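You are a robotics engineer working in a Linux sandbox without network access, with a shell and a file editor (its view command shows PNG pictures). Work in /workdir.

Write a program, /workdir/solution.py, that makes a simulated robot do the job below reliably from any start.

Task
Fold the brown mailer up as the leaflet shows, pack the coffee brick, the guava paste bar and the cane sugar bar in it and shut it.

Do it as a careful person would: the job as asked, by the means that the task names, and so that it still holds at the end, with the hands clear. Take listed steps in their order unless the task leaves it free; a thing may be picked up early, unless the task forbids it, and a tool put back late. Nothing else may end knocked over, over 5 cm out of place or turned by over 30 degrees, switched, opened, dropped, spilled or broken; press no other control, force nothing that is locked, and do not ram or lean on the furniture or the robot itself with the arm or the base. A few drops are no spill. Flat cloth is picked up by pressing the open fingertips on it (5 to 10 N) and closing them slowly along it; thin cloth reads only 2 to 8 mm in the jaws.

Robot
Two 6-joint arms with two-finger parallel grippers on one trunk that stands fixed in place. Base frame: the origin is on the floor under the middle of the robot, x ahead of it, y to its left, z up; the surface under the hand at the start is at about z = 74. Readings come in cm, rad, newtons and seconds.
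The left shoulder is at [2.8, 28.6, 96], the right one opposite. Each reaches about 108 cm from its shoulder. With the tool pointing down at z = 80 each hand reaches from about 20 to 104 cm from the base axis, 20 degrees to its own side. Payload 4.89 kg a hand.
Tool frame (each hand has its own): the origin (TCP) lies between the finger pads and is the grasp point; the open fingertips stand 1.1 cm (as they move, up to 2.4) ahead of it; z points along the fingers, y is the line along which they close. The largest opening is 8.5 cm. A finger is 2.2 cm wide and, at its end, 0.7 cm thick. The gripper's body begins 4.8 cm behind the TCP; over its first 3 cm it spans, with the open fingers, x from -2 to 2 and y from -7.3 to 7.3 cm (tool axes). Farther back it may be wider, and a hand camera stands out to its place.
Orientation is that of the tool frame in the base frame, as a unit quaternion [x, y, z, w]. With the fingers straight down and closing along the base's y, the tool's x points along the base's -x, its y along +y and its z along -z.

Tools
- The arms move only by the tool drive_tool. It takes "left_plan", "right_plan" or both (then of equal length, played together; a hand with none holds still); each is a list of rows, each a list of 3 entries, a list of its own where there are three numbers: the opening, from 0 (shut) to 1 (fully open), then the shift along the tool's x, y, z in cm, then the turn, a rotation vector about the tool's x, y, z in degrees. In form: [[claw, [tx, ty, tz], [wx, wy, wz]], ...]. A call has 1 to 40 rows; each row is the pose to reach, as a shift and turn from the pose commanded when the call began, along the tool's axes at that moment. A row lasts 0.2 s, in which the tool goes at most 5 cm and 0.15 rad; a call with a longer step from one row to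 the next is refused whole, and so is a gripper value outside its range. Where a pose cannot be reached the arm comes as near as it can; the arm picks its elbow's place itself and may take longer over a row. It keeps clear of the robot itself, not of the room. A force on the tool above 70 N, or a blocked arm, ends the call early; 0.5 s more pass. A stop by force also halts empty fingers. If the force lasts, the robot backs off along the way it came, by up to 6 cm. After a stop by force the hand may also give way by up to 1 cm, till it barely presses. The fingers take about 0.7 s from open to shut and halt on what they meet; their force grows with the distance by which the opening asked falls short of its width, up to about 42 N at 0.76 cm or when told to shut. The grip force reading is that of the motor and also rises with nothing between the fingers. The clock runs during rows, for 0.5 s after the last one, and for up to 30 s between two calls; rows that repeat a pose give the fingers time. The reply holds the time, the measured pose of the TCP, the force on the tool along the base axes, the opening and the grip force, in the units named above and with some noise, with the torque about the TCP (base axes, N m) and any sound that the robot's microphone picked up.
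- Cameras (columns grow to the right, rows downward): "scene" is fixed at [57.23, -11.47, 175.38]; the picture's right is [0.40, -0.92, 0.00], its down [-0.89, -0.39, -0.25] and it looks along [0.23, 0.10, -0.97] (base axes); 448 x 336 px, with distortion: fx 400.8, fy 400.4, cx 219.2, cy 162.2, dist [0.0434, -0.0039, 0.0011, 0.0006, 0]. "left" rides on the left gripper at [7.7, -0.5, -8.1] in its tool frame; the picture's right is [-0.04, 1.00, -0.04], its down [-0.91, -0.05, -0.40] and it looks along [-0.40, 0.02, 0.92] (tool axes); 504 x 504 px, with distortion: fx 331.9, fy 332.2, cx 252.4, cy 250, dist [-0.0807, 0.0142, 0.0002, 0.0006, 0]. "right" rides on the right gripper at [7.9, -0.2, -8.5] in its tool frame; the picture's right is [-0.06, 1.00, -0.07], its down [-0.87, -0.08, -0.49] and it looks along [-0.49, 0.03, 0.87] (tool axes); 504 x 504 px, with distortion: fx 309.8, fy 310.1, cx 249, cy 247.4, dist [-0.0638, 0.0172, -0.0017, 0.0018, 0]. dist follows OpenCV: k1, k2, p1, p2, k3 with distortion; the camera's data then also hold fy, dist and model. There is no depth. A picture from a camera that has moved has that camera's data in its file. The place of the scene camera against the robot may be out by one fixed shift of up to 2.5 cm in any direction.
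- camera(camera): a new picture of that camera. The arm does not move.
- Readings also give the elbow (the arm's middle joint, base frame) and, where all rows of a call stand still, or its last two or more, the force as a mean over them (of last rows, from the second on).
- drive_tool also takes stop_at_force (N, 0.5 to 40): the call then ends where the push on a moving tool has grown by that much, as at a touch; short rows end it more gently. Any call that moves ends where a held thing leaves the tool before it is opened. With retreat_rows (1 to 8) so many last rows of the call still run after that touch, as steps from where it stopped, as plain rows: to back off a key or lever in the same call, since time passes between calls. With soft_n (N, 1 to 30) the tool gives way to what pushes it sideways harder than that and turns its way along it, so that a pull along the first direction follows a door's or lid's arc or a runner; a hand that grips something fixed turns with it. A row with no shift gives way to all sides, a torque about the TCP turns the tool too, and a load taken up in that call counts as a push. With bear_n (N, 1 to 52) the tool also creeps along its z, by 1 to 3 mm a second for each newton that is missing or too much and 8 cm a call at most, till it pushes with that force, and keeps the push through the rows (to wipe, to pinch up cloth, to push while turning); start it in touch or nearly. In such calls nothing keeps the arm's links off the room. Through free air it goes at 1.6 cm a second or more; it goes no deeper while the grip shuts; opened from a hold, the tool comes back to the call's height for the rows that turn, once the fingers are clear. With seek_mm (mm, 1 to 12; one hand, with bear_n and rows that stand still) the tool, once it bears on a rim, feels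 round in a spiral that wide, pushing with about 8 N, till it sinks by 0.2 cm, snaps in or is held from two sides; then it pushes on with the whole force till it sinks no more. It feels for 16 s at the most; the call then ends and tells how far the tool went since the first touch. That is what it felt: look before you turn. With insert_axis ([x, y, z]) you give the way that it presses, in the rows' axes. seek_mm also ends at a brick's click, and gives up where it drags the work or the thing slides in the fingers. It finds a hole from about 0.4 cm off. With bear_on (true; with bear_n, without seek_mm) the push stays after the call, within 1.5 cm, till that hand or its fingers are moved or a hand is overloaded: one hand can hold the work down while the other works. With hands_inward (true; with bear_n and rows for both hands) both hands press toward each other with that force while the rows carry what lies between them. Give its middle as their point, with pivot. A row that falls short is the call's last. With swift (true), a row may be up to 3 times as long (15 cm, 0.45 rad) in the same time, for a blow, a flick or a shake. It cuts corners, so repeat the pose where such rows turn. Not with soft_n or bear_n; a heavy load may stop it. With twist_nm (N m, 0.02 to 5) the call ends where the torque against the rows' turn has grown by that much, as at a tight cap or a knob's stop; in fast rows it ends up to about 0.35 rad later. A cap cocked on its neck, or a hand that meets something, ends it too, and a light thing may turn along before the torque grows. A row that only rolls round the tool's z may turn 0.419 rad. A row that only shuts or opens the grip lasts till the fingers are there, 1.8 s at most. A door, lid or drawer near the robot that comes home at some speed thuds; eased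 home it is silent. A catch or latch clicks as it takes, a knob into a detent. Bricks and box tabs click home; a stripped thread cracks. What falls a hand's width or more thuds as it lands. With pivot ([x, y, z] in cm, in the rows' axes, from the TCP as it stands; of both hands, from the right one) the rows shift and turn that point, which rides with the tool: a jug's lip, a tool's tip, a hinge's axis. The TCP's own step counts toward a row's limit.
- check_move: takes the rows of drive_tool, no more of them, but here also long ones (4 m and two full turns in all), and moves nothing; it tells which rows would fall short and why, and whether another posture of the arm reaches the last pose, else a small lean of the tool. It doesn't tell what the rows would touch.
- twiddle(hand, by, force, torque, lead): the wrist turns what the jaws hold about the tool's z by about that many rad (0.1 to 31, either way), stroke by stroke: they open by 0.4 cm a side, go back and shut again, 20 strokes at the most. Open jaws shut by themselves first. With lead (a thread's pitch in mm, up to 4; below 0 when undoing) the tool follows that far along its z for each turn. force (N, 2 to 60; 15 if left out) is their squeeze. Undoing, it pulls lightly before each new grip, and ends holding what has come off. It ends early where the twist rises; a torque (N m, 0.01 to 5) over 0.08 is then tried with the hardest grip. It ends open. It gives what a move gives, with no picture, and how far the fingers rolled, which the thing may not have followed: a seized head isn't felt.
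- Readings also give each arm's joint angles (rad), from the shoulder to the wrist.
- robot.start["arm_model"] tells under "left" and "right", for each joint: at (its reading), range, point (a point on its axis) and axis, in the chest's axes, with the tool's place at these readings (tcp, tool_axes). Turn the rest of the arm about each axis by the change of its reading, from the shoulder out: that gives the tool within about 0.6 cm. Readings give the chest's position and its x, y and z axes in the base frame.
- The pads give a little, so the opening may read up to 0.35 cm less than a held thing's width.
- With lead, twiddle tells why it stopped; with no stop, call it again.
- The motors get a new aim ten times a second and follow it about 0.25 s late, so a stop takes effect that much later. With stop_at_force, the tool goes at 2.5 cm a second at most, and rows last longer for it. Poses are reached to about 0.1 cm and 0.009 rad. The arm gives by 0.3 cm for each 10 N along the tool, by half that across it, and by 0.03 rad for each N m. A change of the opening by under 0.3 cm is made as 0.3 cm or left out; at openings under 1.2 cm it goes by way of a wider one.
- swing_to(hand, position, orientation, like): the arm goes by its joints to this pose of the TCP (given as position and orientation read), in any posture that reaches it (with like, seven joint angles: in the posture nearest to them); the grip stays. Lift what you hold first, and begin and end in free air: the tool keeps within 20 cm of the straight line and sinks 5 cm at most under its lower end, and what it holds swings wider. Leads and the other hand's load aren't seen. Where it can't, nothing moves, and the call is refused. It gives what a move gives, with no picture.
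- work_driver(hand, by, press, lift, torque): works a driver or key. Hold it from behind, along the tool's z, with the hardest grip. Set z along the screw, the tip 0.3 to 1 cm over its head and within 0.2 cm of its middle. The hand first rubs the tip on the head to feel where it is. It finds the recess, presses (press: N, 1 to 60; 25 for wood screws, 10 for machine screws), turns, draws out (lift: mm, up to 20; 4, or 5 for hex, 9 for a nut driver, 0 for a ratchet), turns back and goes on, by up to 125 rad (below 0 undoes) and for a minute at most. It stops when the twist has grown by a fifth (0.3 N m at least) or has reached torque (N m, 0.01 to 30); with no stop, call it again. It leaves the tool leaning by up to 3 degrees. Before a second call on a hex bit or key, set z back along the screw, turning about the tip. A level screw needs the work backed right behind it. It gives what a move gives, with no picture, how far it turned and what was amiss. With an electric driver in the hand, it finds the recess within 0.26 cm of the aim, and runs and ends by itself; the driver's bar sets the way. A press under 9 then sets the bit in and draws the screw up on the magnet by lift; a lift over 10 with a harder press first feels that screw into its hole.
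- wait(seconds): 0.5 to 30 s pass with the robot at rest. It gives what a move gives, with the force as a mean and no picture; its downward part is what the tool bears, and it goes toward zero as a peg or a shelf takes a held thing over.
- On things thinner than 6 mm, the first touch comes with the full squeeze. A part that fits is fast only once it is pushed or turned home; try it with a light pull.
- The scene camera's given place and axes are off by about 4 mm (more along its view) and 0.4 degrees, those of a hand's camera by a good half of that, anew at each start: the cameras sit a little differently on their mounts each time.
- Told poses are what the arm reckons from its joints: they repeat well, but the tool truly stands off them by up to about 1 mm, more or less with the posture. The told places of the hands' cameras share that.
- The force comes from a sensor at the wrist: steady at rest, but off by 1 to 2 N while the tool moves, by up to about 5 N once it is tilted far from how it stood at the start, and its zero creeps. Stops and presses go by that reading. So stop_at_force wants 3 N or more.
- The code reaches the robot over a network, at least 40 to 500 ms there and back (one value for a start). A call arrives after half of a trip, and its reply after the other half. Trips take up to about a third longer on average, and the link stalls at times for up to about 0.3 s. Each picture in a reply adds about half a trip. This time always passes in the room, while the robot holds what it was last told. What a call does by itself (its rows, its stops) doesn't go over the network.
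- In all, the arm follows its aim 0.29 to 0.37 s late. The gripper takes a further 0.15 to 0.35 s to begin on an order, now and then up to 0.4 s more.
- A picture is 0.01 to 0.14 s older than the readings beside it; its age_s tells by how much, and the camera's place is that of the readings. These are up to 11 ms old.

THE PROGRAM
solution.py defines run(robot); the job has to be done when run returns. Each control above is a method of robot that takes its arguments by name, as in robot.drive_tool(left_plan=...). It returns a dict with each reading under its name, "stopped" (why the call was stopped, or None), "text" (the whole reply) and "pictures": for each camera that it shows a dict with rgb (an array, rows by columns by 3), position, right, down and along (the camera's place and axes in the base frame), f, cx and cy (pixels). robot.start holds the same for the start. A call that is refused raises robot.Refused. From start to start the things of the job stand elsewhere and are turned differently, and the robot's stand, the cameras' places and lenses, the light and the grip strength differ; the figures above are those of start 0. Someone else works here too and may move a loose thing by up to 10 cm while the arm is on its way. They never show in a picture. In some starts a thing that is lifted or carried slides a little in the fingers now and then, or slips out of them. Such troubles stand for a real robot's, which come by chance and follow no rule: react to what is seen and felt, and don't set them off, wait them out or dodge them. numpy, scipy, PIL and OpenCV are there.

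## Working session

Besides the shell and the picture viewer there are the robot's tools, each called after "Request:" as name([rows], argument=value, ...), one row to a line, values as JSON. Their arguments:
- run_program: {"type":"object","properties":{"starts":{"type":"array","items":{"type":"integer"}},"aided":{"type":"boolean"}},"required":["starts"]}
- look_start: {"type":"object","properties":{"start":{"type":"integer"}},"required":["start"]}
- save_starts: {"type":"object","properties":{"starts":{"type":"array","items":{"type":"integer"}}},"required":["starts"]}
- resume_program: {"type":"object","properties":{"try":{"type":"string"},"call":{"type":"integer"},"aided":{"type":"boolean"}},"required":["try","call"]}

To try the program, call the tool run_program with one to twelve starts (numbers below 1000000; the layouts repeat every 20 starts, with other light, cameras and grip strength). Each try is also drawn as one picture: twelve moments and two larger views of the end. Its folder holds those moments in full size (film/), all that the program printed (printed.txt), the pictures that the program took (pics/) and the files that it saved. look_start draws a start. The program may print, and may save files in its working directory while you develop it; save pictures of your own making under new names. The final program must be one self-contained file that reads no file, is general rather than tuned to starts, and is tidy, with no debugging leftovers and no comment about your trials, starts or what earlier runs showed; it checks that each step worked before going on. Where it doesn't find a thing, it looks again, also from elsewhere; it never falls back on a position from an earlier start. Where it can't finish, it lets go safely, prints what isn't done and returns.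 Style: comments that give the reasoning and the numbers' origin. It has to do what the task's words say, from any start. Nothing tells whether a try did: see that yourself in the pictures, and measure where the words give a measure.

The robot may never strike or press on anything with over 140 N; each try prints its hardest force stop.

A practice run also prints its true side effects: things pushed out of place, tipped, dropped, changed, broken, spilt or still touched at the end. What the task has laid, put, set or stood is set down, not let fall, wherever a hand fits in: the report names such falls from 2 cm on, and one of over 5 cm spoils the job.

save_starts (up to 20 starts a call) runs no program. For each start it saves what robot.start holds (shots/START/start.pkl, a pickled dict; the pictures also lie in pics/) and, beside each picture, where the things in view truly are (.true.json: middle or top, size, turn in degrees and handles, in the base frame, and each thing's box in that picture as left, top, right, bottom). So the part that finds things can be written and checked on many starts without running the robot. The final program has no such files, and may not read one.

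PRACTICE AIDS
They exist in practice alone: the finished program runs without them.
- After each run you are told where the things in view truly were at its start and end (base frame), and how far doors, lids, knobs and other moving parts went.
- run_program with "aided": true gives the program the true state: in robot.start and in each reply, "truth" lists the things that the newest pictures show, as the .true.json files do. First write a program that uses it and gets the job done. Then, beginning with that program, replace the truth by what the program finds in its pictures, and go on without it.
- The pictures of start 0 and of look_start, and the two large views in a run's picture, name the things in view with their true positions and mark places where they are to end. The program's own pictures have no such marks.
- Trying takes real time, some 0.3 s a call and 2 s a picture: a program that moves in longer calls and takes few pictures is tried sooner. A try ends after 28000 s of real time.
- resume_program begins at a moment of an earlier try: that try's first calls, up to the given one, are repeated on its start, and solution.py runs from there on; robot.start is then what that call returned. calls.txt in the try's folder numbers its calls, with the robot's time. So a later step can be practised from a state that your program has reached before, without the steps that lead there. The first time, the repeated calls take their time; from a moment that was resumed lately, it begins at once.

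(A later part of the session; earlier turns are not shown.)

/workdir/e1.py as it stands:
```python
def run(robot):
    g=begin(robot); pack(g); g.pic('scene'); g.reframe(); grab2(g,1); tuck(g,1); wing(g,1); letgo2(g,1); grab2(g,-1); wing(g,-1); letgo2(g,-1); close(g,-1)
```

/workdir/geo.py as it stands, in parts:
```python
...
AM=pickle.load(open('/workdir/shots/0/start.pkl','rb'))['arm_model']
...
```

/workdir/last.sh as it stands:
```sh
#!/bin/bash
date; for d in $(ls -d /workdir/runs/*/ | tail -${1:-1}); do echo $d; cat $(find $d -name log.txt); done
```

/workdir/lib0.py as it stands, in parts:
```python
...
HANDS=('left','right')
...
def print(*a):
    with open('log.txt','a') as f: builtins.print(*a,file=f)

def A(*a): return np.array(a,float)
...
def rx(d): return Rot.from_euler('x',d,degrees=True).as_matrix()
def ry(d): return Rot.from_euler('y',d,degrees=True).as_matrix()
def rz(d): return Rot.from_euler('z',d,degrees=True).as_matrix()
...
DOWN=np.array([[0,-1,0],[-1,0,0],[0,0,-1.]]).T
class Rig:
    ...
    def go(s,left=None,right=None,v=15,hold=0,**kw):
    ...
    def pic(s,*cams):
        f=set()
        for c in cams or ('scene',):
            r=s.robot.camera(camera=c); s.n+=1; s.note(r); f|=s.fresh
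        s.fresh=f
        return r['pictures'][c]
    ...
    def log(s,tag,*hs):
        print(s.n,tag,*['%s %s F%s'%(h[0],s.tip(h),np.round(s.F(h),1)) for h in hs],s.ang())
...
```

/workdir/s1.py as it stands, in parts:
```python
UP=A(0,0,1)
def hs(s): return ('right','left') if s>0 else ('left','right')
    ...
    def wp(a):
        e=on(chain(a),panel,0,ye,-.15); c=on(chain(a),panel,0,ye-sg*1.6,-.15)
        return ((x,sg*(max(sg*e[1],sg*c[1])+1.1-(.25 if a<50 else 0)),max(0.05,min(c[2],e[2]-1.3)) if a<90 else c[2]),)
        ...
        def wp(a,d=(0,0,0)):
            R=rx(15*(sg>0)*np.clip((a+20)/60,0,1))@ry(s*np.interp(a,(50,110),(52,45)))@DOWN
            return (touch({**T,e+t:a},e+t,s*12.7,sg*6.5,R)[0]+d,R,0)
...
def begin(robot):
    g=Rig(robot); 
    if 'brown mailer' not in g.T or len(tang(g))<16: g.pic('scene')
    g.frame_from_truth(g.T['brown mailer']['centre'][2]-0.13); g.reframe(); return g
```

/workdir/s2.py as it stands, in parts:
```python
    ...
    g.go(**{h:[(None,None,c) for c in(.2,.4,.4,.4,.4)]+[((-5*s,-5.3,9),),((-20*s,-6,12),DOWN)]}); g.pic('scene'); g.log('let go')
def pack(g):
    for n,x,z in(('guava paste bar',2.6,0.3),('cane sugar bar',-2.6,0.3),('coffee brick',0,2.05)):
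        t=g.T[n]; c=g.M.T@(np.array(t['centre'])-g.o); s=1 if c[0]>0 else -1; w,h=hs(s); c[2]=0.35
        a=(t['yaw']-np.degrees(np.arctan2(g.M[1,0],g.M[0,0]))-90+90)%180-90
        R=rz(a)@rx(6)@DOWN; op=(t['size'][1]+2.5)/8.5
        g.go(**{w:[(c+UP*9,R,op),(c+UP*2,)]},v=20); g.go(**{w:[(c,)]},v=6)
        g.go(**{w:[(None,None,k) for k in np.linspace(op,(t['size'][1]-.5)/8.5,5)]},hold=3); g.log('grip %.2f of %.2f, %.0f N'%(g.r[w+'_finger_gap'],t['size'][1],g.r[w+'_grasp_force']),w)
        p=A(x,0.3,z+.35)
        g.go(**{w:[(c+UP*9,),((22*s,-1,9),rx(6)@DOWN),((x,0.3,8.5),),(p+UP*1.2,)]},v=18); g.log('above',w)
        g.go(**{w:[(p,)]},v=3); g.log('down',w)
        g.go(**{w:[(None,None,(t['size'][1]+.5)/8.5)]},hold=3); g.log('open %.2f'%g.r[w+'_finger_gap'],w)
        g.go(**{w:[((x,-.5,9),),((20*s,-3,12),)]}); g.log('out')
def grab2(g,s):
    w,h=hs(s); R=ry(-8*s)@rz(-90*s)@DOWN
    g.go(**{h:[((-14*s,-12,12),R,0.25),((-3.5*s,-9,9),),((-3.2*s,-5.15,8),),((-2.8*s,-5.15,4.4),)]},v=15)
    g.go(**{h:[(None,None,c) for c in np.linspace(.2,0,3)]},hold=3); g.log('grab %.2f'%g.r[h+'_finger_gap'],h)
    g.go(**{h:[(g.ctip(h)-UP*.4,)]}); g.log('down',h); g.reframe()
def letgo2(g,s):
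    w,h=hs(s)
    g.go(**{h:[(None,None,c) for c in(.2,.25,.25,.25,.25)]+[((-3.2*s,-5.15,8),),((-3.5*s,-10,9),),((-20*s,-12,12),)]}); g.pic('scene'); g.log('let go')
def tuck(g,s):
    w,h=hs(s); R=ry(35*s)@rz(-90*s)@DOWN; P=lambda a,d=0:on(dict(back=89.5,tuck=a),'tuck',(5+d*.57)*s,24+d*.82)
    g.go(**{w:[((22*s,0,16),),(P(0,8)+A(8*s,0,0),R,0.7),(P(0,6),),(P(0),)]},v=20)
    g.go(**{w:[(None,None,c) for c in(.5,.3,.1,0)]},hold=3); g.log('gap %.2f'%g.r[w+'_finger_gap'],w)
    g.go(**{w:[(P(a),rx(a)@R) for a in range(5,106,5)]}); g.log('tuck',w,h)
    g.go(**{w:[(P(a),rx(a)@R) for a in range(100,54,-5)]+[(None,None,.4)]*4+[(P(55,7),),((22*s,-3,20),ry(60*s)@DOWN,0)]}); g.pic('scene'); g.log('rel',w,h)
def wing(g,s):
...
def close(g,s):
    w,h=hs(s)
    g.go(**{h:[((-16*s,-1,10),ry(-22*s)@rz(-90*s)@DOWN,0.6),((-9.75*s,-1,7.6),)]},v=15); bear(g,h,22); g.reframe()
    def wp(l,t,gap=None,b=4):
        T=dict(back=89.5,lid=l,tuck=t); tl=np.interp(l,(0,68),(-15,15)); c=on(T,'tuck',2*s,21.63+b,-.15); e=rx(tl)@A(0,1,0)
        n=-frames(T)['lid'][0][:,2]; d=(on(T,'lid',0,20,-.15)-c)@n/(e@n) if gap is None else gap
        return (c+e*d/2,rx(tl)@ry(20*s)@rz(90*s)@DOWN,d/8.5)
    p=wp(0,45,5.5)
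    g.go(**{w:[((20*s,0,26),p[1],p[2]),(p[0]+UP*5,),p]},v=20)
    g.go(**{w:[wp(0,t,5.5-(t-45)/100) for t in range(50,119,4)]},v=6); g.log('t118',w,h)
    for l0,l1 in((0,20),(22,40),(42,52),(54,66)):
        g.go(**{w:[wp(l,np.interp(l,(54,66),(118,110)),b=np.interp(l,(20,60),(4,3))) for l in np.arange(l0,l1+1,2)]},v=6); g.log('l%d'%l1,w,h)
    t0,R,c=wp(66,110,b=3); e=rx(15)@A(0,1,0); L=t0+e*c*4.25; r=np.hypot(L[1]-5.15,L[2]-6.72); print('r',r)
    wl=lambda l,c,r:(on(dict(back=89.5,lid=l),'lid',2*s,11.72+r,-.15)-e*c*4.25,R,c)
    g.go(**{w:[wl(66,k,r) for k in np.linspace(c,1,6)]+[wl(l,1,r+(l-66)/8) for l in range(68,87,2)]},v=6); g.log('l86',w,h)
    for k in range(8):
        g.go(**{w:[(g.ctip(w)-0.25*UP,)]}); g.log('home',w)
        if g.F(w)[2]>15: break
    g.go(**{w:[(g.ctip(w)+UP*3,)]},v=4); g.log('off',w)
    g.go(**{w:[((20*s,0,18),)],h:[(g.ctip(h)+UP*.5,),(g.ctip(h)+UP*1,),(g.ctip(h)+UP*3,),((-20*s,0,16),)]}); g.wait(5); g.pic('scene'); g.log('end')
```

View /workdir/runs/035_start14/film.png

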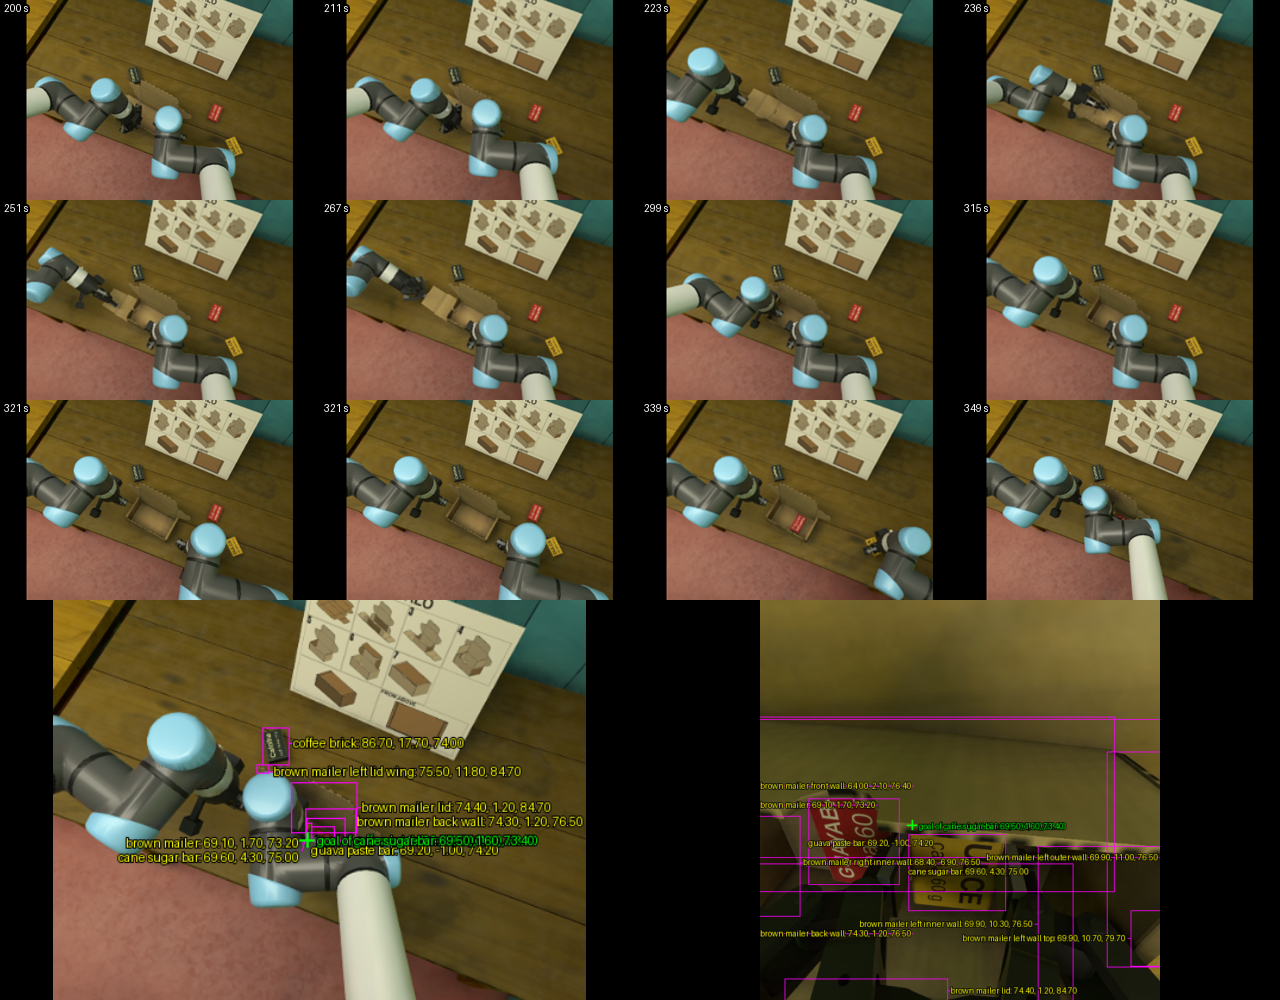

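```bash
cd /workdir && cat geo.py t2.py t3.py vis0.py tab.py mont.py
```

```text
import numpy as np, cv2, pickle
exec(open('/workdir/lib0.py').read()); exec(open('/workdir/model0.py').read())
from builtins import print
from scipy.spatial import ConvexHull
def parts(claw):
    d=4.27*(1-claw); dz=ahead(claw)-1.1; P={}
    def circ(y,z,r): return [(y+r*np.cos(a),z+r*np.sin(a)) for a in np.arange(8)*np.pi/4]
    th=np.arctan2(3.7,4.4)-np.arctan2(3.7-d,4.4+dz)
    e=(3.06+3.15*np.cos(th)+.41*np.sin(th),-8.35+3.15*np.sin(th)-.41*np.cos(th))
    S={'pad':(1.1,[(y-d,z+dz) for y in(4.27,5.0) for z in(-2.65,1.1)]),
       'fol':(1.35,[(5.0-d,-0.6+dz)]+circ(6.82-d,-4+dz,.55)+circ(5.02-d,-3.35+dz,.55)),
       'spr':(1.95,circ(1.32,-7.75,.6)+circ(5.02-d,-3.35+dz,.6)),
       'cou':(1.2,circ(*e,.7)+circ(6.82-d,-4+dz,.55)),'drv':(1.2,circ(*e,.7)+circ(3.06,-8.35,.7))}
    for s in(1,-1):
        for n,(w,q) in S.items(): P[n+'+-'[s<0]]=np.array([(x,s*y,z) for y,z in q for x in(-w,w)])
    cyl=lambda r,a,b:np.array([(x,y,z) for x,y in circ(0,0,r) for z in(a,b)])
    P['body']=np.vstack([cyl(3.9,-14.2,-9),[(x,y,-6.5) for x in(-3,3) for y in(-3,3)]])
    P['cam']=np.array([A(7.9,0,-8.3)+ry(-26)@A(x,y,z) for x in(-2.2,2.2) for y in(-2.2,2.2) for z in(-2.6,0)])
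    P['brk']=np.array([(x,y,z+k) for x,z in((3,-13.5),(8.5,-11)) for y in(-.8,.8) for k in(-.4,.4)])
    P['wr3']=cyl(4.2,-19,-14.2); P['wr2']=cyl(5,-30,-19)
    return P
_c={}
def samples(claw):
    k=round(claw,2)
    if k not in _c:
        o={}
        for n,v in parts(k).items():
            pts=[]
            for t in ConvexHull(v).simplices:
                a,b,c=v[t]; m=int(max(np.linalg.norm(b-a),np.linalg.norm(c-a),np.linalg.norm(c-b))/(0.35 if n[:3] in('pad','fol') else 0.7))+1
                pts+=[a+(b-a)*i/m+(c-a)*j/m for i in range(m+1) for j in range(m+1-i)]
            pts=np.array(pts); _,i=np.unique(np.round(pts/0.25),axis=0,return_index=True); o[n]=np.vstack([pts[i],v])
        _c[k]=o
    return _c[k]
def place(pose,v):
    t,R,c=pose; return (np.asarray(t,float)-R[:,2]*ahead(c))+v@R.T
def clear(pose,ang,lim=0.6):
    F=frames(ang); out={}
    for gn,v in samples(pose[2]).items():
        W=place(pose,v); out[(gn,'table')]=W[:,2].min()
        for n,(R,t) in F.items():
            L=(W-t)@R; poly=np.array(PANELS[n][3],float); e=np.roll(poly,-1,0)-poly; nr=np.c_[e[:,1],-e[:,0]]; nr/=np.linalg.norm(nr,axis=1)[:,None]
            d=(L[:,:2]@nr.T-(poly*nr).sum(1)).max(1); h=abs(L[:,2]-.15)-.15
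            D=np.hypot(np.maximum(d,0),np.maximum(h,0)).min()
            ins=d<0
            if D<0.2 and ins.any():
                z=L[ins,2]-.15; pen=min(z.max()+.15,.15-z.min())
                if pen>0: D=-min(pen,-d[h<0.2].min() if (h<0.2).any() else pen)
            out[(gn,n)]=D
    return ' '.join('%s/%s:%.2f'%(*k,v) for k,v in sorted(out.items(),key=lambda x:x[1]) if v<lim)
def hands(a,b):
    from scipy.spatial import cKDTree
    best=(99,)
    for n,v in samples(a[2]).items():
        T=cKDTree(place(a,v))
        for m,w in samples(b[2]).items(): best=min(best,(round(float(T.query(place(b,w[::3]))[0].min()),1),n,m))
    return best
def draw(scenes,fn='/workdir/v/a.png',S=9,W=420,H=340):
    rows=[]
    for V in (np.array([[1,0,0],[0,0,-1],[0,1,0.]]),np.array([[0,1,0],[0,0,-1],[-1,0,0.]]),np.array([[1,0,0],[0,-1,0],[0,0,-1.]])):
        row=[]
        for ang,poses in scenes:
            im=np.full((H,W,3),255,np.uint8); O=[]
            for n,(R,t) in frames(ang).items(): O.append((np.array([R@A(x,y,z)+t for x,y in PANELS[n][3] for z in(0,.3)]),(120,170,210)))
            for k,p in enumerate(poses):
                for n,v in parts(p[2]).items(): O.append((place(p,v),[(200,160,120),(140,200,140)][k]))
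            for v,c in sorted(O,key=lambda o:-(o[0]@V[2]).mean()):
                h=cv2.convexHull((v@V[:2].T*S+(W/2,H-20 if V[1,2] else H/2)).astype(np.int32)); o=im.copy(); cv2.fillPoly(o,[h],c); im=cv2.addWeighted(im,.4,o,.6,0); cv2.polylines(im,[h],True,(40,40,40))
            row.append(im)
        rows.append(np.hstack(row))
    cv2.imwrite(fn,np.vstack(rows))
AM=pickle.load(open('/workdir/shots/0/start.pkl','rb'))['arm_model']
def fk(h,q):
    m=AM[h]; R=np.eye(3); t=A(0,0,96); ax=[];pt=[]
    for i in range(7):
        a=np.array(m['axis'][i]); p=np.array(m['point'][i]); ax.append(R@a); pt.append(R@p+t)
        Ri=cv2.Rodrigues(a*(q[i]-m['at'][i]))[0]; t=R@(p-Ri@p)+t; R=R@Ri
    return R@m['tcp']+t,R@np.array(m['tool_axes']).T,np.array(ax),np.array(pt)
def ik(h,p,R,q):
    q=np.array(q,float); lo,hi=np.array(AM[h]['range']).T
    for _ in range(60):
        p0,R0,ax,pt=fk(h,q); e=np.r_[(p-p0)/30,cv2.Rodrigues(R@R0.T)[0].ravel()]
        if np.linalg.norm(e)<1e-3: break
        J=np.c_[np.cross(ax,p0-pt)/30,ax].T; d=J.T@np.linalg.solve(J@J.T+1e-3*np.eye(6),e)
        q=np.clip(q+d*min(1,.25/abs(d).max()),lo,hi)
    return q,np.linalg.norm(e)*30,pt
def reach(h,pose,o,yaw):
    M=rz(yaw); t,R,c=pose; R=M@R; p=A(*o)+M@np.asarray(t,float)-R[:,2]*ahead(c)
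    q,e,pt=ik(h,p,R,AM[h]['at']); return np.round(np.degrees(q[[0,1,3,4,5,6]])),round(e,1),pt[4].round(0)
from geo import *
T=dict(front=90,back=89.5,fearR=90,fearL=90,bearR=90,bearL=90,outerR=90,outerL=90,topR=94,topL=94,innerR=86,innerL=86,wingR=95,wingL=95)
s=-1
for tw in(-90,90):
  H=(A(-9.75*s,-1,6.8),ry(-22*s)@rz(tw*s)@DOWN,0.6)
  for l,t in((0,53),(0,118),(30,118),(60,115),(90,90)): print(tw,l,clear(H,{**T,'lid':l,'tuck':t},0.8))
H=(A(-2.8*s,-5.15,4.4),ry(-8*s)@rz(-90*s)@DOWN,0.25)
for t in(0,53,105): print(clear(H,{**T,'tuck':t},0.8))
from tab import truth
import numpy as np
for i in range(20):
    T=truth(i)
    for j in (i+20,i+40):
        try: T={**truth(j),**T}
        except Exception: pass
    m=T['brown mailer']; a=np.radians(m['yaw']); R=np.array([[np.cos(a),np.sin(a)],[-np.sin(a),np.cos(a)]])
    s=''
    for n in T:
        if 'mailer' in n or 'goal' in n: continue
        t=T[n]; p=R@(np.array(t.get('centre',t.get('top'))[:2])-m['centre'][:2]); s+=' %s(%.0f,%.0f,%.0f)'%(n[:3],*p,(t['yaw']-m['yaw'])%180)
    print(i,m['centre'],m['yaw'],s)
import pickle,cv2,numpy as np
from tab import truth
def project(c,P):
    d=np.asarray(P,float)-c['position']; z=d@c['along']; x=d@c['right']/z; y=d@c['down']/z
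    k1,k2,p1,p2,k3=c['dist']; r=x*x+y*y; s=1+k1*r+k2*r*r+k3*r**3
    return np.stack([c['cx']+c['f']*(x*s+2*p1*x*y+p2*(r+2*x*x)),c['cy']+c['fy']*(y*s+p1*(r+2*y*y)+2*p2*x*y)],-1)
def start(i): return pickle.load(open(f'shots/{i}/start.pkl','rb'))
if __name__=='__main__':
    out=[]
    for i in range(20):
        c=start(i)['pictures']['scene']; z=truth(i)['brown mailer']['foot_top_z'][0]
        X,Y=np.meshgrid(np.arange(125,25,-1/3),np.arange(65,-65,-1/3),indexing='ij')
        uv=project(c,np.stack([X,Y,X*0+z],-1)).astype(np.float32)
        im=cv2.remap(c['rgb'],uv[...,0],uv[...,1],cv2.INTER_LINEAR)[...,::-1].copy()
        for x in (40,60,80,100): cv2.line(im,(0,(125-x)*3),(15,(125-x)*3),(255,255,255)); cv2.putText(im,str(x),(16,(125-x)*3),0,0.35,(255,255,255))
        cv2.putText(im,str(i),(350,25),0,0.8,(0,255,255),2)
        out.append(im)
    cv2.imwrite('v/a.png',np.vstack([np.hstack(out[r*5:r*5+5]) for r in range(4)]))
import json
def load(p):
    c=json.load(open(p.replace('.png','.json')))
    c={k:(np.array(v) if isinstance(v,list) else v) for k,v in c.items()}
    c['rgb']=cv2.imread(p)[...,::-1].copy(); return c
import json,glob,numpy as np
def truth(i):
    T={}
    for c in ('scene','left','right'):
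        for t in json.load(open(f'shots/{i}/pics/000_{c}.true.json'))['things']: T[t['name']]=t
    return T
if __name__=='__main__':
    names=set()
    for i in range(20):
        T=truth(i); names|=set(T)
        m=T['brown mailer']
        print(i,m['centre'],m['size'],m['yaw'],m['foot_top_z'],T['brown mailer inside']['size'],'|',*[ (T[n]['centre'][:2],T[n]['size'],T[n]['yaw']) if n in T else None for n in ('coffee brick','guava paste bar','cane sugar bar')])
    print(sorted(names))
    for i in (4,):
        for n,t in truth(i).items(): 
            t.pop('box',0); print(t)
import sys,cv2,numpy as np
H=int(sys.argv[1]); ims=[cv2.imread(f) for f in sys.argv[2:]]
ims=[cv2.resize(i,(int(i.shape[1]*H/i.shape[0]),H),interpolation=cv2.INTER_AREA if H<i.shape[0] else cv2.INTER_CUBIC) for i in ims]
rows=[[]]
for i in ims:
    if sum(j.shape[1] for j in rows[-1])+i.shape[1]>1600: rows.append([])
    rows[-1].append(i)
rows=[np.hstack(r) for r in rows]; W=max(r.shape[1] for r in rows)
cv2.imwrite('/workdir/v/a.png',np.vstack([np.pad(r,((0,0),(0,W-r.shape[1]),(0,0))) for r in rows]))
```

```bash
cd /workdir && python - <<'E'
s=open('s2.py').read()
a=s.index('def pack(g):'); b=s.index('def grab2(')
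s=s[:a]+'''def pack(g):
    for n,k in(('guava paste bar',1),('cane sugar bar',-1),('coffee brick',0)):
        t=g.T[n]; c=g.M.T@(np.array(t['centre'])-g.o); s=1 if c[0]>0 else -1; w,h=hs(s); c[2]=0.5 if k else 0.8; W=t['size'][1]
        a=(t['yaw']-np.degrees(np.arctan2(g.M[1,0],g.M[0,0]))-90+90)%180-90
        R=rz(a)@rx(6)@DOWN; op=(W+2.5)/8.5
        g.go(**{w:[(c+UP*9,R,op),(c+UP*3,)]},v=20); g.go(**{w:[(c,)]},v=6)
        g.go(**{w:[(None,None,q) for q in np.linspace(op,(W-.5)/8.5,5)]},hold=3); g.log('grip %.2f of %.2f, %.0f N'%(g.r[w+'_finger_gap'],W,g.r[w+'_grasp_force']),w)
        L=ry(-20*k); p=A(k*2.95,0.35,0.4)+L@A(k*W/2,0,c[2]) if k else A(0,.35,2.15)
        g.go(**{w:[(c+UP*9,),((22*s,-1,9.5),rx(6)@DOWN),((k*2,0.3,9.5),L@rx(6)@DOWN),(p+L@UP*1.5,)]},v=18); g.log('above %.2f %.0f N'%(g.r[w+'_finger_gap'],g.r[w+'_grasp_force']),w)
        g.go(**{w:[(p,)]},v=3,stop_at_force=5); g.log('down',w)
        g.go(**{w:[(None,None,(W+.5)/8.5)]},hold=3); g.log('open %.2f'%g.r[w+'_finger_gap'],w)
        g.go(**{w:[((k*2,-.5,9),),((20*s,-3,12),DOWN)]}); g.pic('scene'); g.log('out'); print(g.M.T@(np.array(g.T[n]['centre'])-g.o),g.T[n]['yaw'],g.T[n]['tilt'])
'''+s[b:]
open('s2.py','w').write(s)
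E
cat lib0.py model0.py s1.py s2.py e1.py > solution.py
```

```text
(no output)
```

Request:
resume_program(try="034_start14", call=144, aided=true)

```text
start 14: the program crashed; ended at 331 s after 5 calls; force stops 0; side effects: gift guava is still touched; picture: runs/036_start14/film.png
truly, at the start (base frame, cm): brown mailer middle [68.0, 2.1, 73.2], turned -95.0 degrees; coffee brick middle [85.0, 18.3, 74.0], turned 41.0 degrees; brown mailer inside top [68.4, 2.0, 73.4], turned -95.0 degrees; guava paste bar middle [83.6, -21.0, 73.9], turned 179.0 degrees; cane sugar bar middle [73.4, -32.5, 74.0], turned 46.0 degrees; brown mailer left front ear middle [60.8, 14.0, 73.2], turned to -0.0 degrees (shut 90.0, open 0.0); brown mailer left inner wall middle [69.7, 21.7, 73.2], turned to -0.0 degrees (shut 90.0, open 0.0); brown mailer left wall top middle [69.4, 18.2, 73.2], turned to -0.0 degrees (shut 90.0, open 0.0); brown mailer left outer wall middle [69.1, 14.6, 73.2], turned to -0.0 degrees (shut 90.0, open 0.0); brown mailer front wall middle [59.6, 2.8, 73.2], turned to 0.0 degrees (shut 90.0, open 0.0); brown mailer left back ear middle [77.2, 12.5, 73.2], turned to 0.0 degrees (shut 90.0, open 0.0); brown mailer right inner wall middle [66.2, -17.5, 73.2], turned to -0.0 degrees (shut 90.0, open 0.0); brown mailer right front ear middle [58.7, -8.4, 73.2], turned to -0.0 degrees (shut 90.0, open 0.0); brown mailer right wall top middle [66.5, -14.1, 73.2], turned to -0.0 degrees (shut 90.0, open 0.0); brown mailer right outer wall middle [66.8, -10.5, 73.2], turned to -0.0 degrees (shut 90.0, open 0.0); brown mailer back wall middle [76.3, 1.3, 73.2], turned to -0.0 degrees (shut 90.0, open 0.0)
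truly, at the end (base frame, cm): brown mailer middle [69.1, 1.7, 73.2], turned -95.0 degrees; coffee brick middle [86.7, 17.7, 74.0], turned 40.0 degrees; brown mailer inside top [69.5, 1.7, 73.4], turned -95.0 degrees; guava paste bar middle [69.0, -1.6, 83.0], turned 175.0 degrees; cane sugar bar middle [73.4, -32.5, 74.0], turned 46.0 degrees; brown mailer lid middle [74.4, 1.3, 84.7], turned to 0.2 degrees (shut 90.0, open 0.0); brown mailer right wall top middle [68.4, -7.3, 79.7], turned to 94.7 degrees (shut 90.0, open 0.0); brown mailer left wall top middle [69.9, 10.7, 79.7], turned to 94.8 degrees (shut 90.0, open 0.0); brown mailer left lid wing middle [75.5, 11.8, 84.7], turned to -6.3 degrees (shut 90.0, open 0.0); brown mailer right lid wing middle [73.5, -9.3, 84.7], turned to 0.0 degrees (shut 90.0, open 0.0); brown mailer tuck flap middle [74.4, 1.3, 92.6], turned to 0.0 degrees (shut 90.0, open 0.0); brown mailer front wall middle [64.0, 2.1, 76.4], turned to 89.8 degrees (shut 90.0, open 0.0); brown mailer right inner wall middle [68.4, -6.9, 76.5], turned to 84.7 degrees (shut 90.0, open 0.0); brown mailer back wall middle [74.3, 1.3, 76.5], turned to 89.3 degrees (shut 90.0, open 0.0); brown mailer right outer wall middle [68.3, -7.6, 76.5], turned to 89.6 degrees (shut 90.0, open 0.0); brown mailer right front ear middle [65.5, -7.0, 76.3], turned to 89.5 degrees (shut 90.0, open 0.0)
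truly, parts that move: brown mailer left front ear turns from 90 (shut) to 0 (open) degrees: -0 at the start, -0 to 89.4 on the way, 89.4 at the end; brown mailer left inner wall turns from 90 (shut) to 0 (open) degrees: -0 at the start, -0 to 84.5 on the way, 84.5 at the end; brown mailer left wall top turns from 90 (shut) to 0 (open) degrees: -0 at the start, -0 to 94.8 on the way, 94.8 at the end; brown mailer left outer wall turns from 90 (shut) to 0 (open) degrees: -0 at the start, -0 to 89.6 on the way, 89.6 at the end; brown mailer front wall turns from 90 (shut) to 0 (open) degrees: 0 at the start, 0 to 89.8 on the way, 89.8 at the end; brown mailer left back ear turns from 90 (shut) to 0 (open) degrees: 0 at the start, 0 to 0 on the way, 0 at the end; brown mailer right inner wall turns from 90 (shut) to 0 (open) degrees: -0 at the start, -0 to 84.7 on the way, 84.7 at the end; brown mailer right front ear turns from 90 (shut) to 0 (open) degrees: -0 at the start, -0 to 89.5 on the way, 89.5 at the end
Traceback (most recent call last):
  File "solution.py", line 485, in run
    g=begin(robot); pack(g); g.pic('scene'); g.reframe(); grab2(g,1); tuck(g,1); wing(g,1); letgo2(g,1); grab2(g,-1); wing(g,-1); letgo2(g,-1); close(g,-1)
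                    ~~~~^^^
  File "solution.py", line 437, in pack
    g.go(**{w:[(c+UP*9,),((22*s,-1,9.5),rx(6)@DOWN),((k*2,0.3,9.5),L@rx(6)@DOWN),(p+L@UP*1.5,)]},v=18); g.log('above %.2f %.0f N'%(g.r[w+'_finger_gap'],g.r[w+'_grasp_force']),w)
    ~~~~^^^^^^^^^^^^^^^^^^^^^^^^^^^^^^^^^^^^^^^^^^^^^^^^^^^^^^^^^^^^^^^^^^^^^^^^^^^^^^^^^^^^^^^^^^^^^^
  File "solution.py", line 69, in go
    elif e>2.2: print('OFF',h,round(e,2),s.extra()); raise RuntimeError('off')
                                                     ^^^^^^^^^^^^^^^^^^^^^^^^^
RuntimeError: off
```

```bash
cd /workdir && ./last.sh | grep -v "^    "
```

```text
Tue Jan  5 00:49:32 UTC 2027
/workdir/runs/036_start14/
4 grip 4.17 of 4.30, 8 N r 21.43 16.45 0.60 F 0.5 -0.5 1.7 front=89.8 back=89.3 outerR=89.6 outerL=89.6 topL=94.8 innerL=84.5 fearL=89.4 wingL=-6.3 M[0.  0.  0.1] y-95 t0
OFF right 6.62 ['right hand out of reach, approached as far as the arm can: row 14 (row 14: the arm would meet the other arm; short by 1.4 cm and 0.017 rad)']
```

```bash
cd /workdir && python - <<'E'
s=open('s2.py').read()
s=s.replace("g.go(**{w:[(c+UP*9,R,op),(c+UP*3,)]},v=20); g.go(**{w:[(c,)]},v=6)","g.go(**{w:[(c+UP*9,R,op),(c+UP*3,)],h:[((-38*s,-3,16),DOWN)]},v=20); g.go(**{w:[(c,)]},v=6)")
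open('s2.py','w').write(s)
E
cat lib0.py model0.py s1.py s2.py e1.py > solution.py
```

```text
(no output)
```

Request:
resume_program(try="034_start14", call=144, aided=true)

```text
start 14: the program crashed; ended at 393 s after 32 calls; force stops 0; side effects: gift box front is still touched; gift box flap is still touched; picture: runs/037_start14/film.png
truly, at the start (base frame, cm): brown mailer middle [68.0, 2.1, 73.2], turned -95.0 degrees; coffee brick middle [85.0, 18.3, 74.0], turned 41.0 degrees; brown mailer inside top [68.4, 2.0, 73.4], turned -95.0 degrees; guava paste bar middle [83.6, -21.0, 73.9], turned 179.0 degrees; cane sugar bar middle [73.4, -32.5, 74.0], turned 46.0 degrees; brown mailer left front ear middle [60.8, 14.0, 73.2], turned to -0.0 degrees (shut 90.0, open 0.0); brown mailer left inner wall middle [69.7, 21.7, 73.2], turned to -0.0 degrees (shut 90.0, open 0.0); brown mailer left wall top middle [69.4, 18.2, 73.2], turned to -0.0 degrees (shut 90.0, open 0.0); brown mailer left outer wall middle [69.1, 14.6, 73.2], turned to -0.0 degrees (shut 90.0, open 0.0); brown mailer front wall middle [59.6, 2.8, 73.2], turned to 0.0 degrees (shut 90.0, open 0.0); brown mailer left back ear middle [77.2, 12.5, 73.2], turned to 0.0 degrees (shut 90.0, open 0.0); brown mailer right inner wall middle [66.2, -17.5, 73.2], turned to -0.0 degrees (shut 90.0, open 0.0); brown mailer right front ear middle [58.7, -8.4, 73.2], turned to -0.0 degrees (shut 90.0, open 0.0); brown mailer right wall top middle [66.5, -14.1, 73.2], turned to -0.0 degrees (shut 90.0, open 0.0); brown mailer right outer wall middle [66.8, -10.5, 73.2], turned to -0.0 degrees (shut 90.0, open 0.0); brown mailer back wall middle [76.3, 1.3, 73.2], turned to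 -0.0 degrees (shut 90.0, open 0.0)
truly, at the end (base frame, cm): brown mailer middle [69.2, 1.7, 73.3], turned -94.0 degrees; coffee brick middle [69.5, 1.7, 74.4], turned -4.0 degrees; brown mailer inside top [69.6, 1.7, 73.4], turned -94.0 degrees; guava paste bar middle [69.2, -3.3, 74.3], turned 176.0 degrees; cane sugar bar middle [69.9, 6.5, 74.3], turned -5.0 degrees; brown mailer front wall middle [64.1, 2.1, 76.5], turned to 90.2 degrees (shut 90.0, open 0.0); brown mailer tuck flap middle [71.4, 1.6, 89.5], turned to 95.8 degrees (shut 90.0, open 0.0); brown mailer left front ear middle [67.0, 10.9, 76.3], turned to 89.5 degrees (shut 90.0, open 0.0); brown mailer right lid wing middle [73.6, -9.2, 84.8], turned to 0.0 degrees (shut 90.0, open 0.0); brown mailer left wall top middle [69.8, 10.7, 79.7], turned to 94.7 degrees (shut 90.0, open 0.0); brown mailer left inner wall middle [69.8, 10.4, 76.6], turned to 84.6 degrees (shut 90.0, open 0.0); brown mailer left outer wall middle [69.9, 11.1, 76.5], turned to 89.6 degrees (shut 90.0, open 0.0); brown mailer lid middle [74.4, 1.4, 84.8], turned to 1.4 degrees (shut 90.0, open 0.0); brown mailer right wall top middle [68.5, -7.3, 79.8], turned to 94.7 degrees (shut 90.0, open 0.0); brown mailer back wall middle [74.4, 1.4, 76.6], turned to 88.9 degrees (shut 90.0, open 0.0); brown mailer right inner wall middle [68.6, -6.9, 76.6], turned to 84.7 degrees (shut 90.0, open 0.0)
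truly, parts that move: brown mailer left front ear turns from 90 (shut) to 0 (open) degrees: -0 at the start, -0 to 89.5 on the way, 89.5 at the end; brown mailer left inner wall turns from 90 (shut) to 0 (open) degrees: -0 at the start, -0 to 84.6 on the way, 84.6 at the end; brown mailer left wall top turns from 90 (shut) to 0 (open) degrees: -0 at the start, -0 to 94.8 on the way, 94.7 at the end; brown mailer left outer wall turns from 90 (shut) to 0 (open) degrees: -0 at the start, -0 to 89.6 on the way, 89.6 at the end; brown mailer front wall turns from 90 (shut) to 0 (open) degrees: 0 at the start, 0 to 90.3 on the way, 90.2 at the end; brown mailer left back ear turns from 90 (shut) to 0 (open) degrees: 0 at the start, 0 to 0 on the way, 0 at the end; brown mailer right inner wall turns from 90 (shut) to 0 (open) degrees: -0 at the start, -0 to 84.7 on the way, 84.7 at the end; brown mailer right front ear turns from 90 (shut) to 0 (open) degrees: -0 at the start, -0 to -0 on the way, -0 at the end
Traceback (most recent call last):
  File "solution.py", line 485, in run
    g=begin(robot); pack(g); g.pic('scene'); g.reframe(); grab2(g,1); tuck(g,1); wing(g,1); letgo2(g,1); grab2(g,-1); wing(g,-1); letgo2(g,-1); close(g,-1)
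                                                                      ~~~~^^^^^
  File "solution.py", line 453, in tuck
    g.go(**{w:[(P(a),rx(a)@R) for a in range(5,106,5)]}); g.log('tuck',w,h)
    ~~~~^^^^^^^^^^^^^^^^^^^^^^^^^^^^^^^^^^^^^^^^^^^^^^^^
  File "solution.py", line 75, in go
    if 'stop_at_force' not in kw or 'limit' in st: print('STOP',st); raise RuntimeError(st)
                                                                     ^^^^^^^^^^^^^^^^^^^^^^
RuntimeError: stopped in row 21 (right hand): the arm was blocked (forearm on something outside); the commanded pose is now the measured one
```

```bash
cd /workdir && ./last.sh | grep -v "^    "
```

```text
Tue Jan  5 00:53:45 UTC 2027
/workdir/runs/037_start14/
4 grip 4.17 of 4.30, 8 N r 21.41 16.44 0.62 F 0.7 -0.3 1.6 front=89.8 back=89.3 outerR=89.6 topR=94.7 innerR=84.7 outerL=89.6 topL=94.8 wingL=-6.3 M[0.  0.  0.1] y-95 t0
5 above 4.17 8 N r 4.32 0.37 3.05 F -0.4 0.4 0.7 innerL=84.5 fearL=89.4
6 down r 4.82 0.35 1.70 F 0.2 0.3 1.6 
7 open 4.84 r 4.86 0.38 1.71 F 0.1 -0.0 1.4 
9 out 
[4.99 0.33 1.13] 175.0 0
12 grip 4.23 of 4.20, 21 N r 33.69 7.31 0.50 F 0.7 0.1 1.1 
13 above 4.23 21 N r -4.23 0.33 3.13 F 0.5 0.7 0.9 
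14 down r -4.72 0.39 1.67 F 0.6 0.4 0.8 
15 open 4.68 r -4.65 0.38 1.69 F -0.1 0.6 2.4 
17 out 
[-4.74  0.29  1.23] -6.0 0
20 grip 4.68 of 4.70, 21 N l -17.41 16.17 0.71 F -0.1 0.0 0.0 
21 above 4.68 21 N l 0.02 0.30 3.68 F 0.0 -0.3 0.3 
22 down l 0.01 0.33 2.21 F -0.6 0.1 -0.7 
23 open 5.15 l -0.00 0.29 2.29 F -0.4 0.1 -0.3 
25 out 
[-0.03  0.3   1.23] -5.0 0
28 grab 0.28 l -2.80 -5.22 4.44 F 0.0 0.3 0.6 
29 down l -2.81 -5.20 4.44 F -0.5 -1.1 9.2 
31 gap 0.31 r 5.10 5.25 19.06 F 0.5 -0.1 0.1 
STOP stopped in row 21 (right hand): the arm was blocked (forearm on something outside); the commanded pose is now the measured one
```

View /workdir/runs/037_start14/film.png

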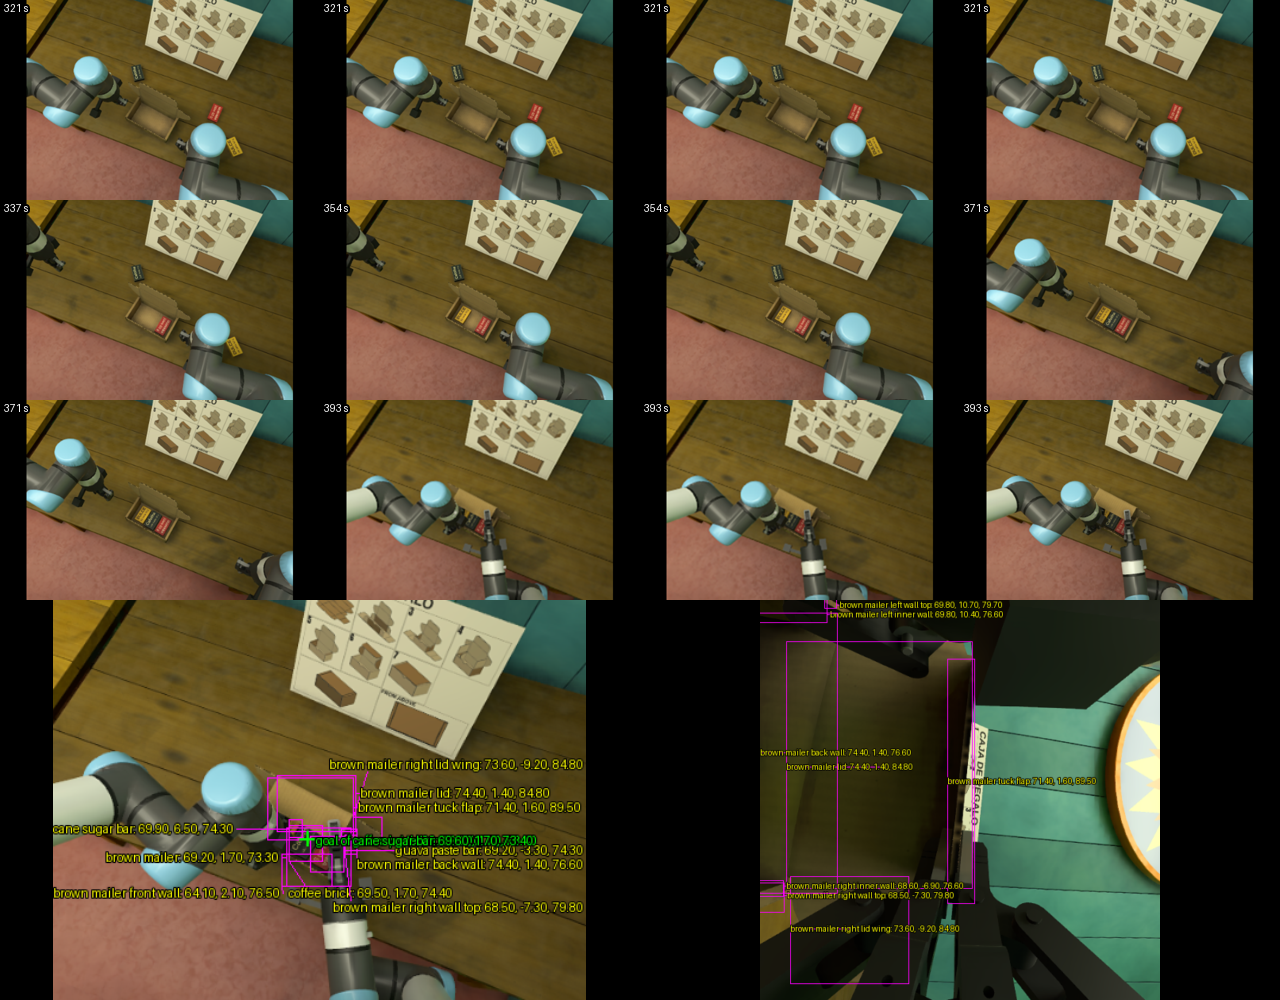

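```bash
cd /workdir && python -c "
from geo import *
for h in HANDS:
    m=AM[h]
    for i in range(7): print(h,i,np.round(m['at'][i],2),np.round(m['range'][i],2),np.round(m['point'][i],1),np.round(m['axis'][i],2))
    print(m['tcp'])
"; tail -3 runs/037_start14/calls.txt | cut -c1-300
```

```text
left 0 0.23 [-2.97  2.97] [ 6. 42.  0.] [ 0.  0. -1.]
left 1 0.09 [-1.66  1.95] [ 2.8 28.6  0. ] [0.23 0.97 0.  ]
left 2 0.0 [0. 0.] [ 2.8 28.6  0. ] [0. 0. 0.]
left 3 1.75 [0.03 2.86] [ 9.7 40.4 42.3] [0.23 0.97 0.  ]
left 4 1.84 [-1.15  4.76] [46.5 31.8 31.9] [-0.23 -0.97  0.  ]
left 5 1.57 [-2.97  2.97] [43.6 19.4 31.9] [ 0.97 -0.23 -0.  ]
left 6 0.23 [-3.05  3.05] [53.4 17.1 21.9] [0. 0. 1.]
[53.34, 17.07, 7.68]
right 0 -0.03 [-2.97  2.97] [  6. -42.   0.] [0. 0. 1.]
right 1 0.27 [-1.66  1.95] [  6.5 -28.2   0. ] [0.03 1.   0.  ]
right 2 0.0 [0. 0.] [  6.5 -28.2   0. ] [0. 0. 0.]
right 3 1.49 [0.03 2.86] [ 17.5 -41.7  40.9] [0.03 1.   0.  ]
right 4 1.76 [-1.15  4.76] [ 56.  -43.   33.5] [-0.03 -1.    0.  ]
right 5 1.57 [-2.97  2.97] [ 56.4 -30.3  33.5] [-1.    0.03 -0.  ]
right 6 -0.03 [-3.05  3.05] [ 66.4 -30.6  23.6] [ 0.  0. -1.]
[66.39, -30.6, 9.34]
174 385.3 s drive_tool
175 388.2 s drive_tool
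176 393.0 s drive_tool
```

```bash
cd /workdir && sed -n '166,175p' runs/037_start14/calls.txt; python - <<'E'
s=open('s2.py').read()
s=s.replace("for a in range(5,106,5)]}); g.log('tuck',w,h)","for a in range(5,86,5)]}); g.log('tuck',w,h)")
s=s.replace("for a in range(100,54,-5)]+[(None,None,.4)]*4+[(P(55,7),)","for a in range(80,39,-5)]+[(None,None,.4)]*4+[(P(40,7),)")
s=s.replace("p=wp(0,45,5.5)","p=wp(0,40,5.5)").replace("for t in range(50,119,4)]","for t in range(42,119,4)]")
open('s2.py','w').write(s)
open('e1.py','w').write('''def run(robot):
    g=begin(robot); grab2(g,1); tuck(g,1); wing(g,1); letgo2(g,1); grab2(g,-1); wing(g,-1); letgo2(g,-1); close(g,-1)
''')
E
cat lib0.py model0.py s1.py s2.py e1.py > solution.py
```

```text
166 366.8 s drive_tool
167 368.4 s drive_tool
168 371.1 s drive_tool
169 371.2 s camera
170 371.4 s camera
171 376.4 s drive_tool
172 379.0 s drive_tool
173 380.0 s drive_tool
174 385.3 s drive_tool
175 388.2 s drive_tool
```

Request:
resume_program(try="037_start14", call=170, aided=true)

```text
start 14: the program ran to its end; ended at 496 s after 46 calls; force stops 0; side effects: none; picture: runs/038_start14/film.png
truly, at the start (base frame, cm): brown mailer middle [68.0, 2.1, 73.2], turned -95.0 degrees; coffee brick middle [85.0, 18.3, 74.0], turned 41.0 degrees; brown mailer inside top [68.4, 2.0, 73.4], turned -95.0 degrees; guava paste bar middle [83.6, -21.0, 73.9], turned 179.0 degrees; cane sugar bar middle [73.4, -32.5, 74.0], turned 46.0 degrees; brown mailer left front ear middle [60.8, 14.0, 73.2], turned to -0.0 degrees (shut 90.0, open 0.0); brown mailer left inner wall middle [69.7, 21.7, 73.2], turned to -0.0 degrees (shut 90.0, open 0.0); brown mailer left wall top middle [69.4, 18.2, 73.2],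 turned to -0.0 degrees (shut 90.0, open 0.0); brown mailer left outer wall middle [69.1, 14.6, 73.2], turned to -0.0 degrees (shut 90.0, open 0.0); brown mailer front wall middle [59.6, 2.8, 73.2], turned to 0.0 degrees (shut 90.0, open 0.0); brown mailer left back ear middle [77.2, 12.5, 73.2], turned to 0.0 degrees (shut 90.0, open 0.0); brown mailer right inner wall middle [66.2, -17.5, 73.2], turned to -0.0 degrees (shut 90.0, open 0.0); brown mailer right front ear middle [58.7, -8.4, 73.2], turned to -0.0 degrees (shut 90.0, open 0.0); brown mailer right wall top middle [66.5, -14.1, 73.2], turned to -0.0 degrees (shut 90.0, open 0.0); brown mailer right outer wall middle [66.8, -10.5, 73.2], turned to -0.0 degrees (shut 90.0, open 0.0); brown mailer back wall middle [76.3, 1.3, 73.2], turned to -0.0 degrees (shut 90.0, open 0.0)
truly, at the end (base frame, cm): brown mailer middle [68.9, 1.9, 73.2], turned -94.0 degrees; coffee brick middle [69.2, 1.8, 74.3], turned -5.0 degrees; brown mailer inside top [69.3, 1.8, 73.4], turned -94.0 degrees; brown mailer right wall top middle [68.3, -7.1, 79.7], turned to 94.6 degrees (shut 90.0, open 0.0); brown mailer left wall top middle [69.6, 10.8, 79.7], turned to 94.7 degrees (shut 90.0, open 0.0); brown mailer right outer wall middle [68.2, -7.5, 76.5], turned to 89.6 degrees (shut 90.0, open 0.0); brown mailer right lid wing middle [68.5, -6.1, 77.1], turned to 95.4 degrees (shut 90.0, open 0.0); brown mailer left outer wall middle [69.6, 11.2, 76.5], turned to 89.6 degrees (shut 90.0, open 0.0); brown mailer left lid wing middle [69.7, 9.7, 77.1], turned to 97.2 degrees (shut 90.0, open 0.0); brown mailer left inner wall middle [69.6, 10.5, 76.5], turned to 84.7 degrees (shut 90.0, open 0.0); brown mailer left front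 ear middle [66.7, 11.1, 76.4], turned to 89.4 degrees (shut 90.0, open 0.0); brown mailer lid middle [69.0, 1.8, 79.5], turned to 91.5 degrees (shut 90.0, open 0.0); brown mailer back wall middle [74.0, 1.5, 76.5], turned to 91.1 degrees (shut 90.0, open 0.0); brown mailer front wall middle [63.8, 2.2, 76.4], turned to 89.2 degrees (shut 90.0, open 0.0)
truly, parts that move: brown mailer left front ear turns from 90 (shut) to 0 (open) degrees: -0 at the start, -0 to 89.5 on the way, 89.4 at the end; brown mailer left inner wall turns from 90 (shut) to 0 (open) degrees: -0 at the start, -0 to 84.7 on the way, 84.7 at the end; brown mailer left wall top turns from 90 (shut) to 0 (open) degrees: -0 at the start, -0 to 94.8 on the way, 94.7 at the end; brown mailer left outer wall turns from 90 (shut) to 0 (open) degrees: -0 at the start, -0 to 89.6 on the way, 89.6 at the end; brown mailer front wall turns from 90 (shut) to 0 (open) degrees: 0 at the start, 0 to 91 on the way, 89.2 at the end; brown mailer left back ear turns from 90 (shut) to 0 (open) degrees: 0 at the start, 0 to 0 on the way, 0 at the end; brown mailer right inner wall turns from 90 (shut) to 0 (open) degrees: -0 at the start, -0 to 84.8 on the way, 84.8 at the end; brown mailer right front ear turns from 90 (shut) to 0 (open) degrees: -0 at the start, -0 to -0 on the way, -0 at the end
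```

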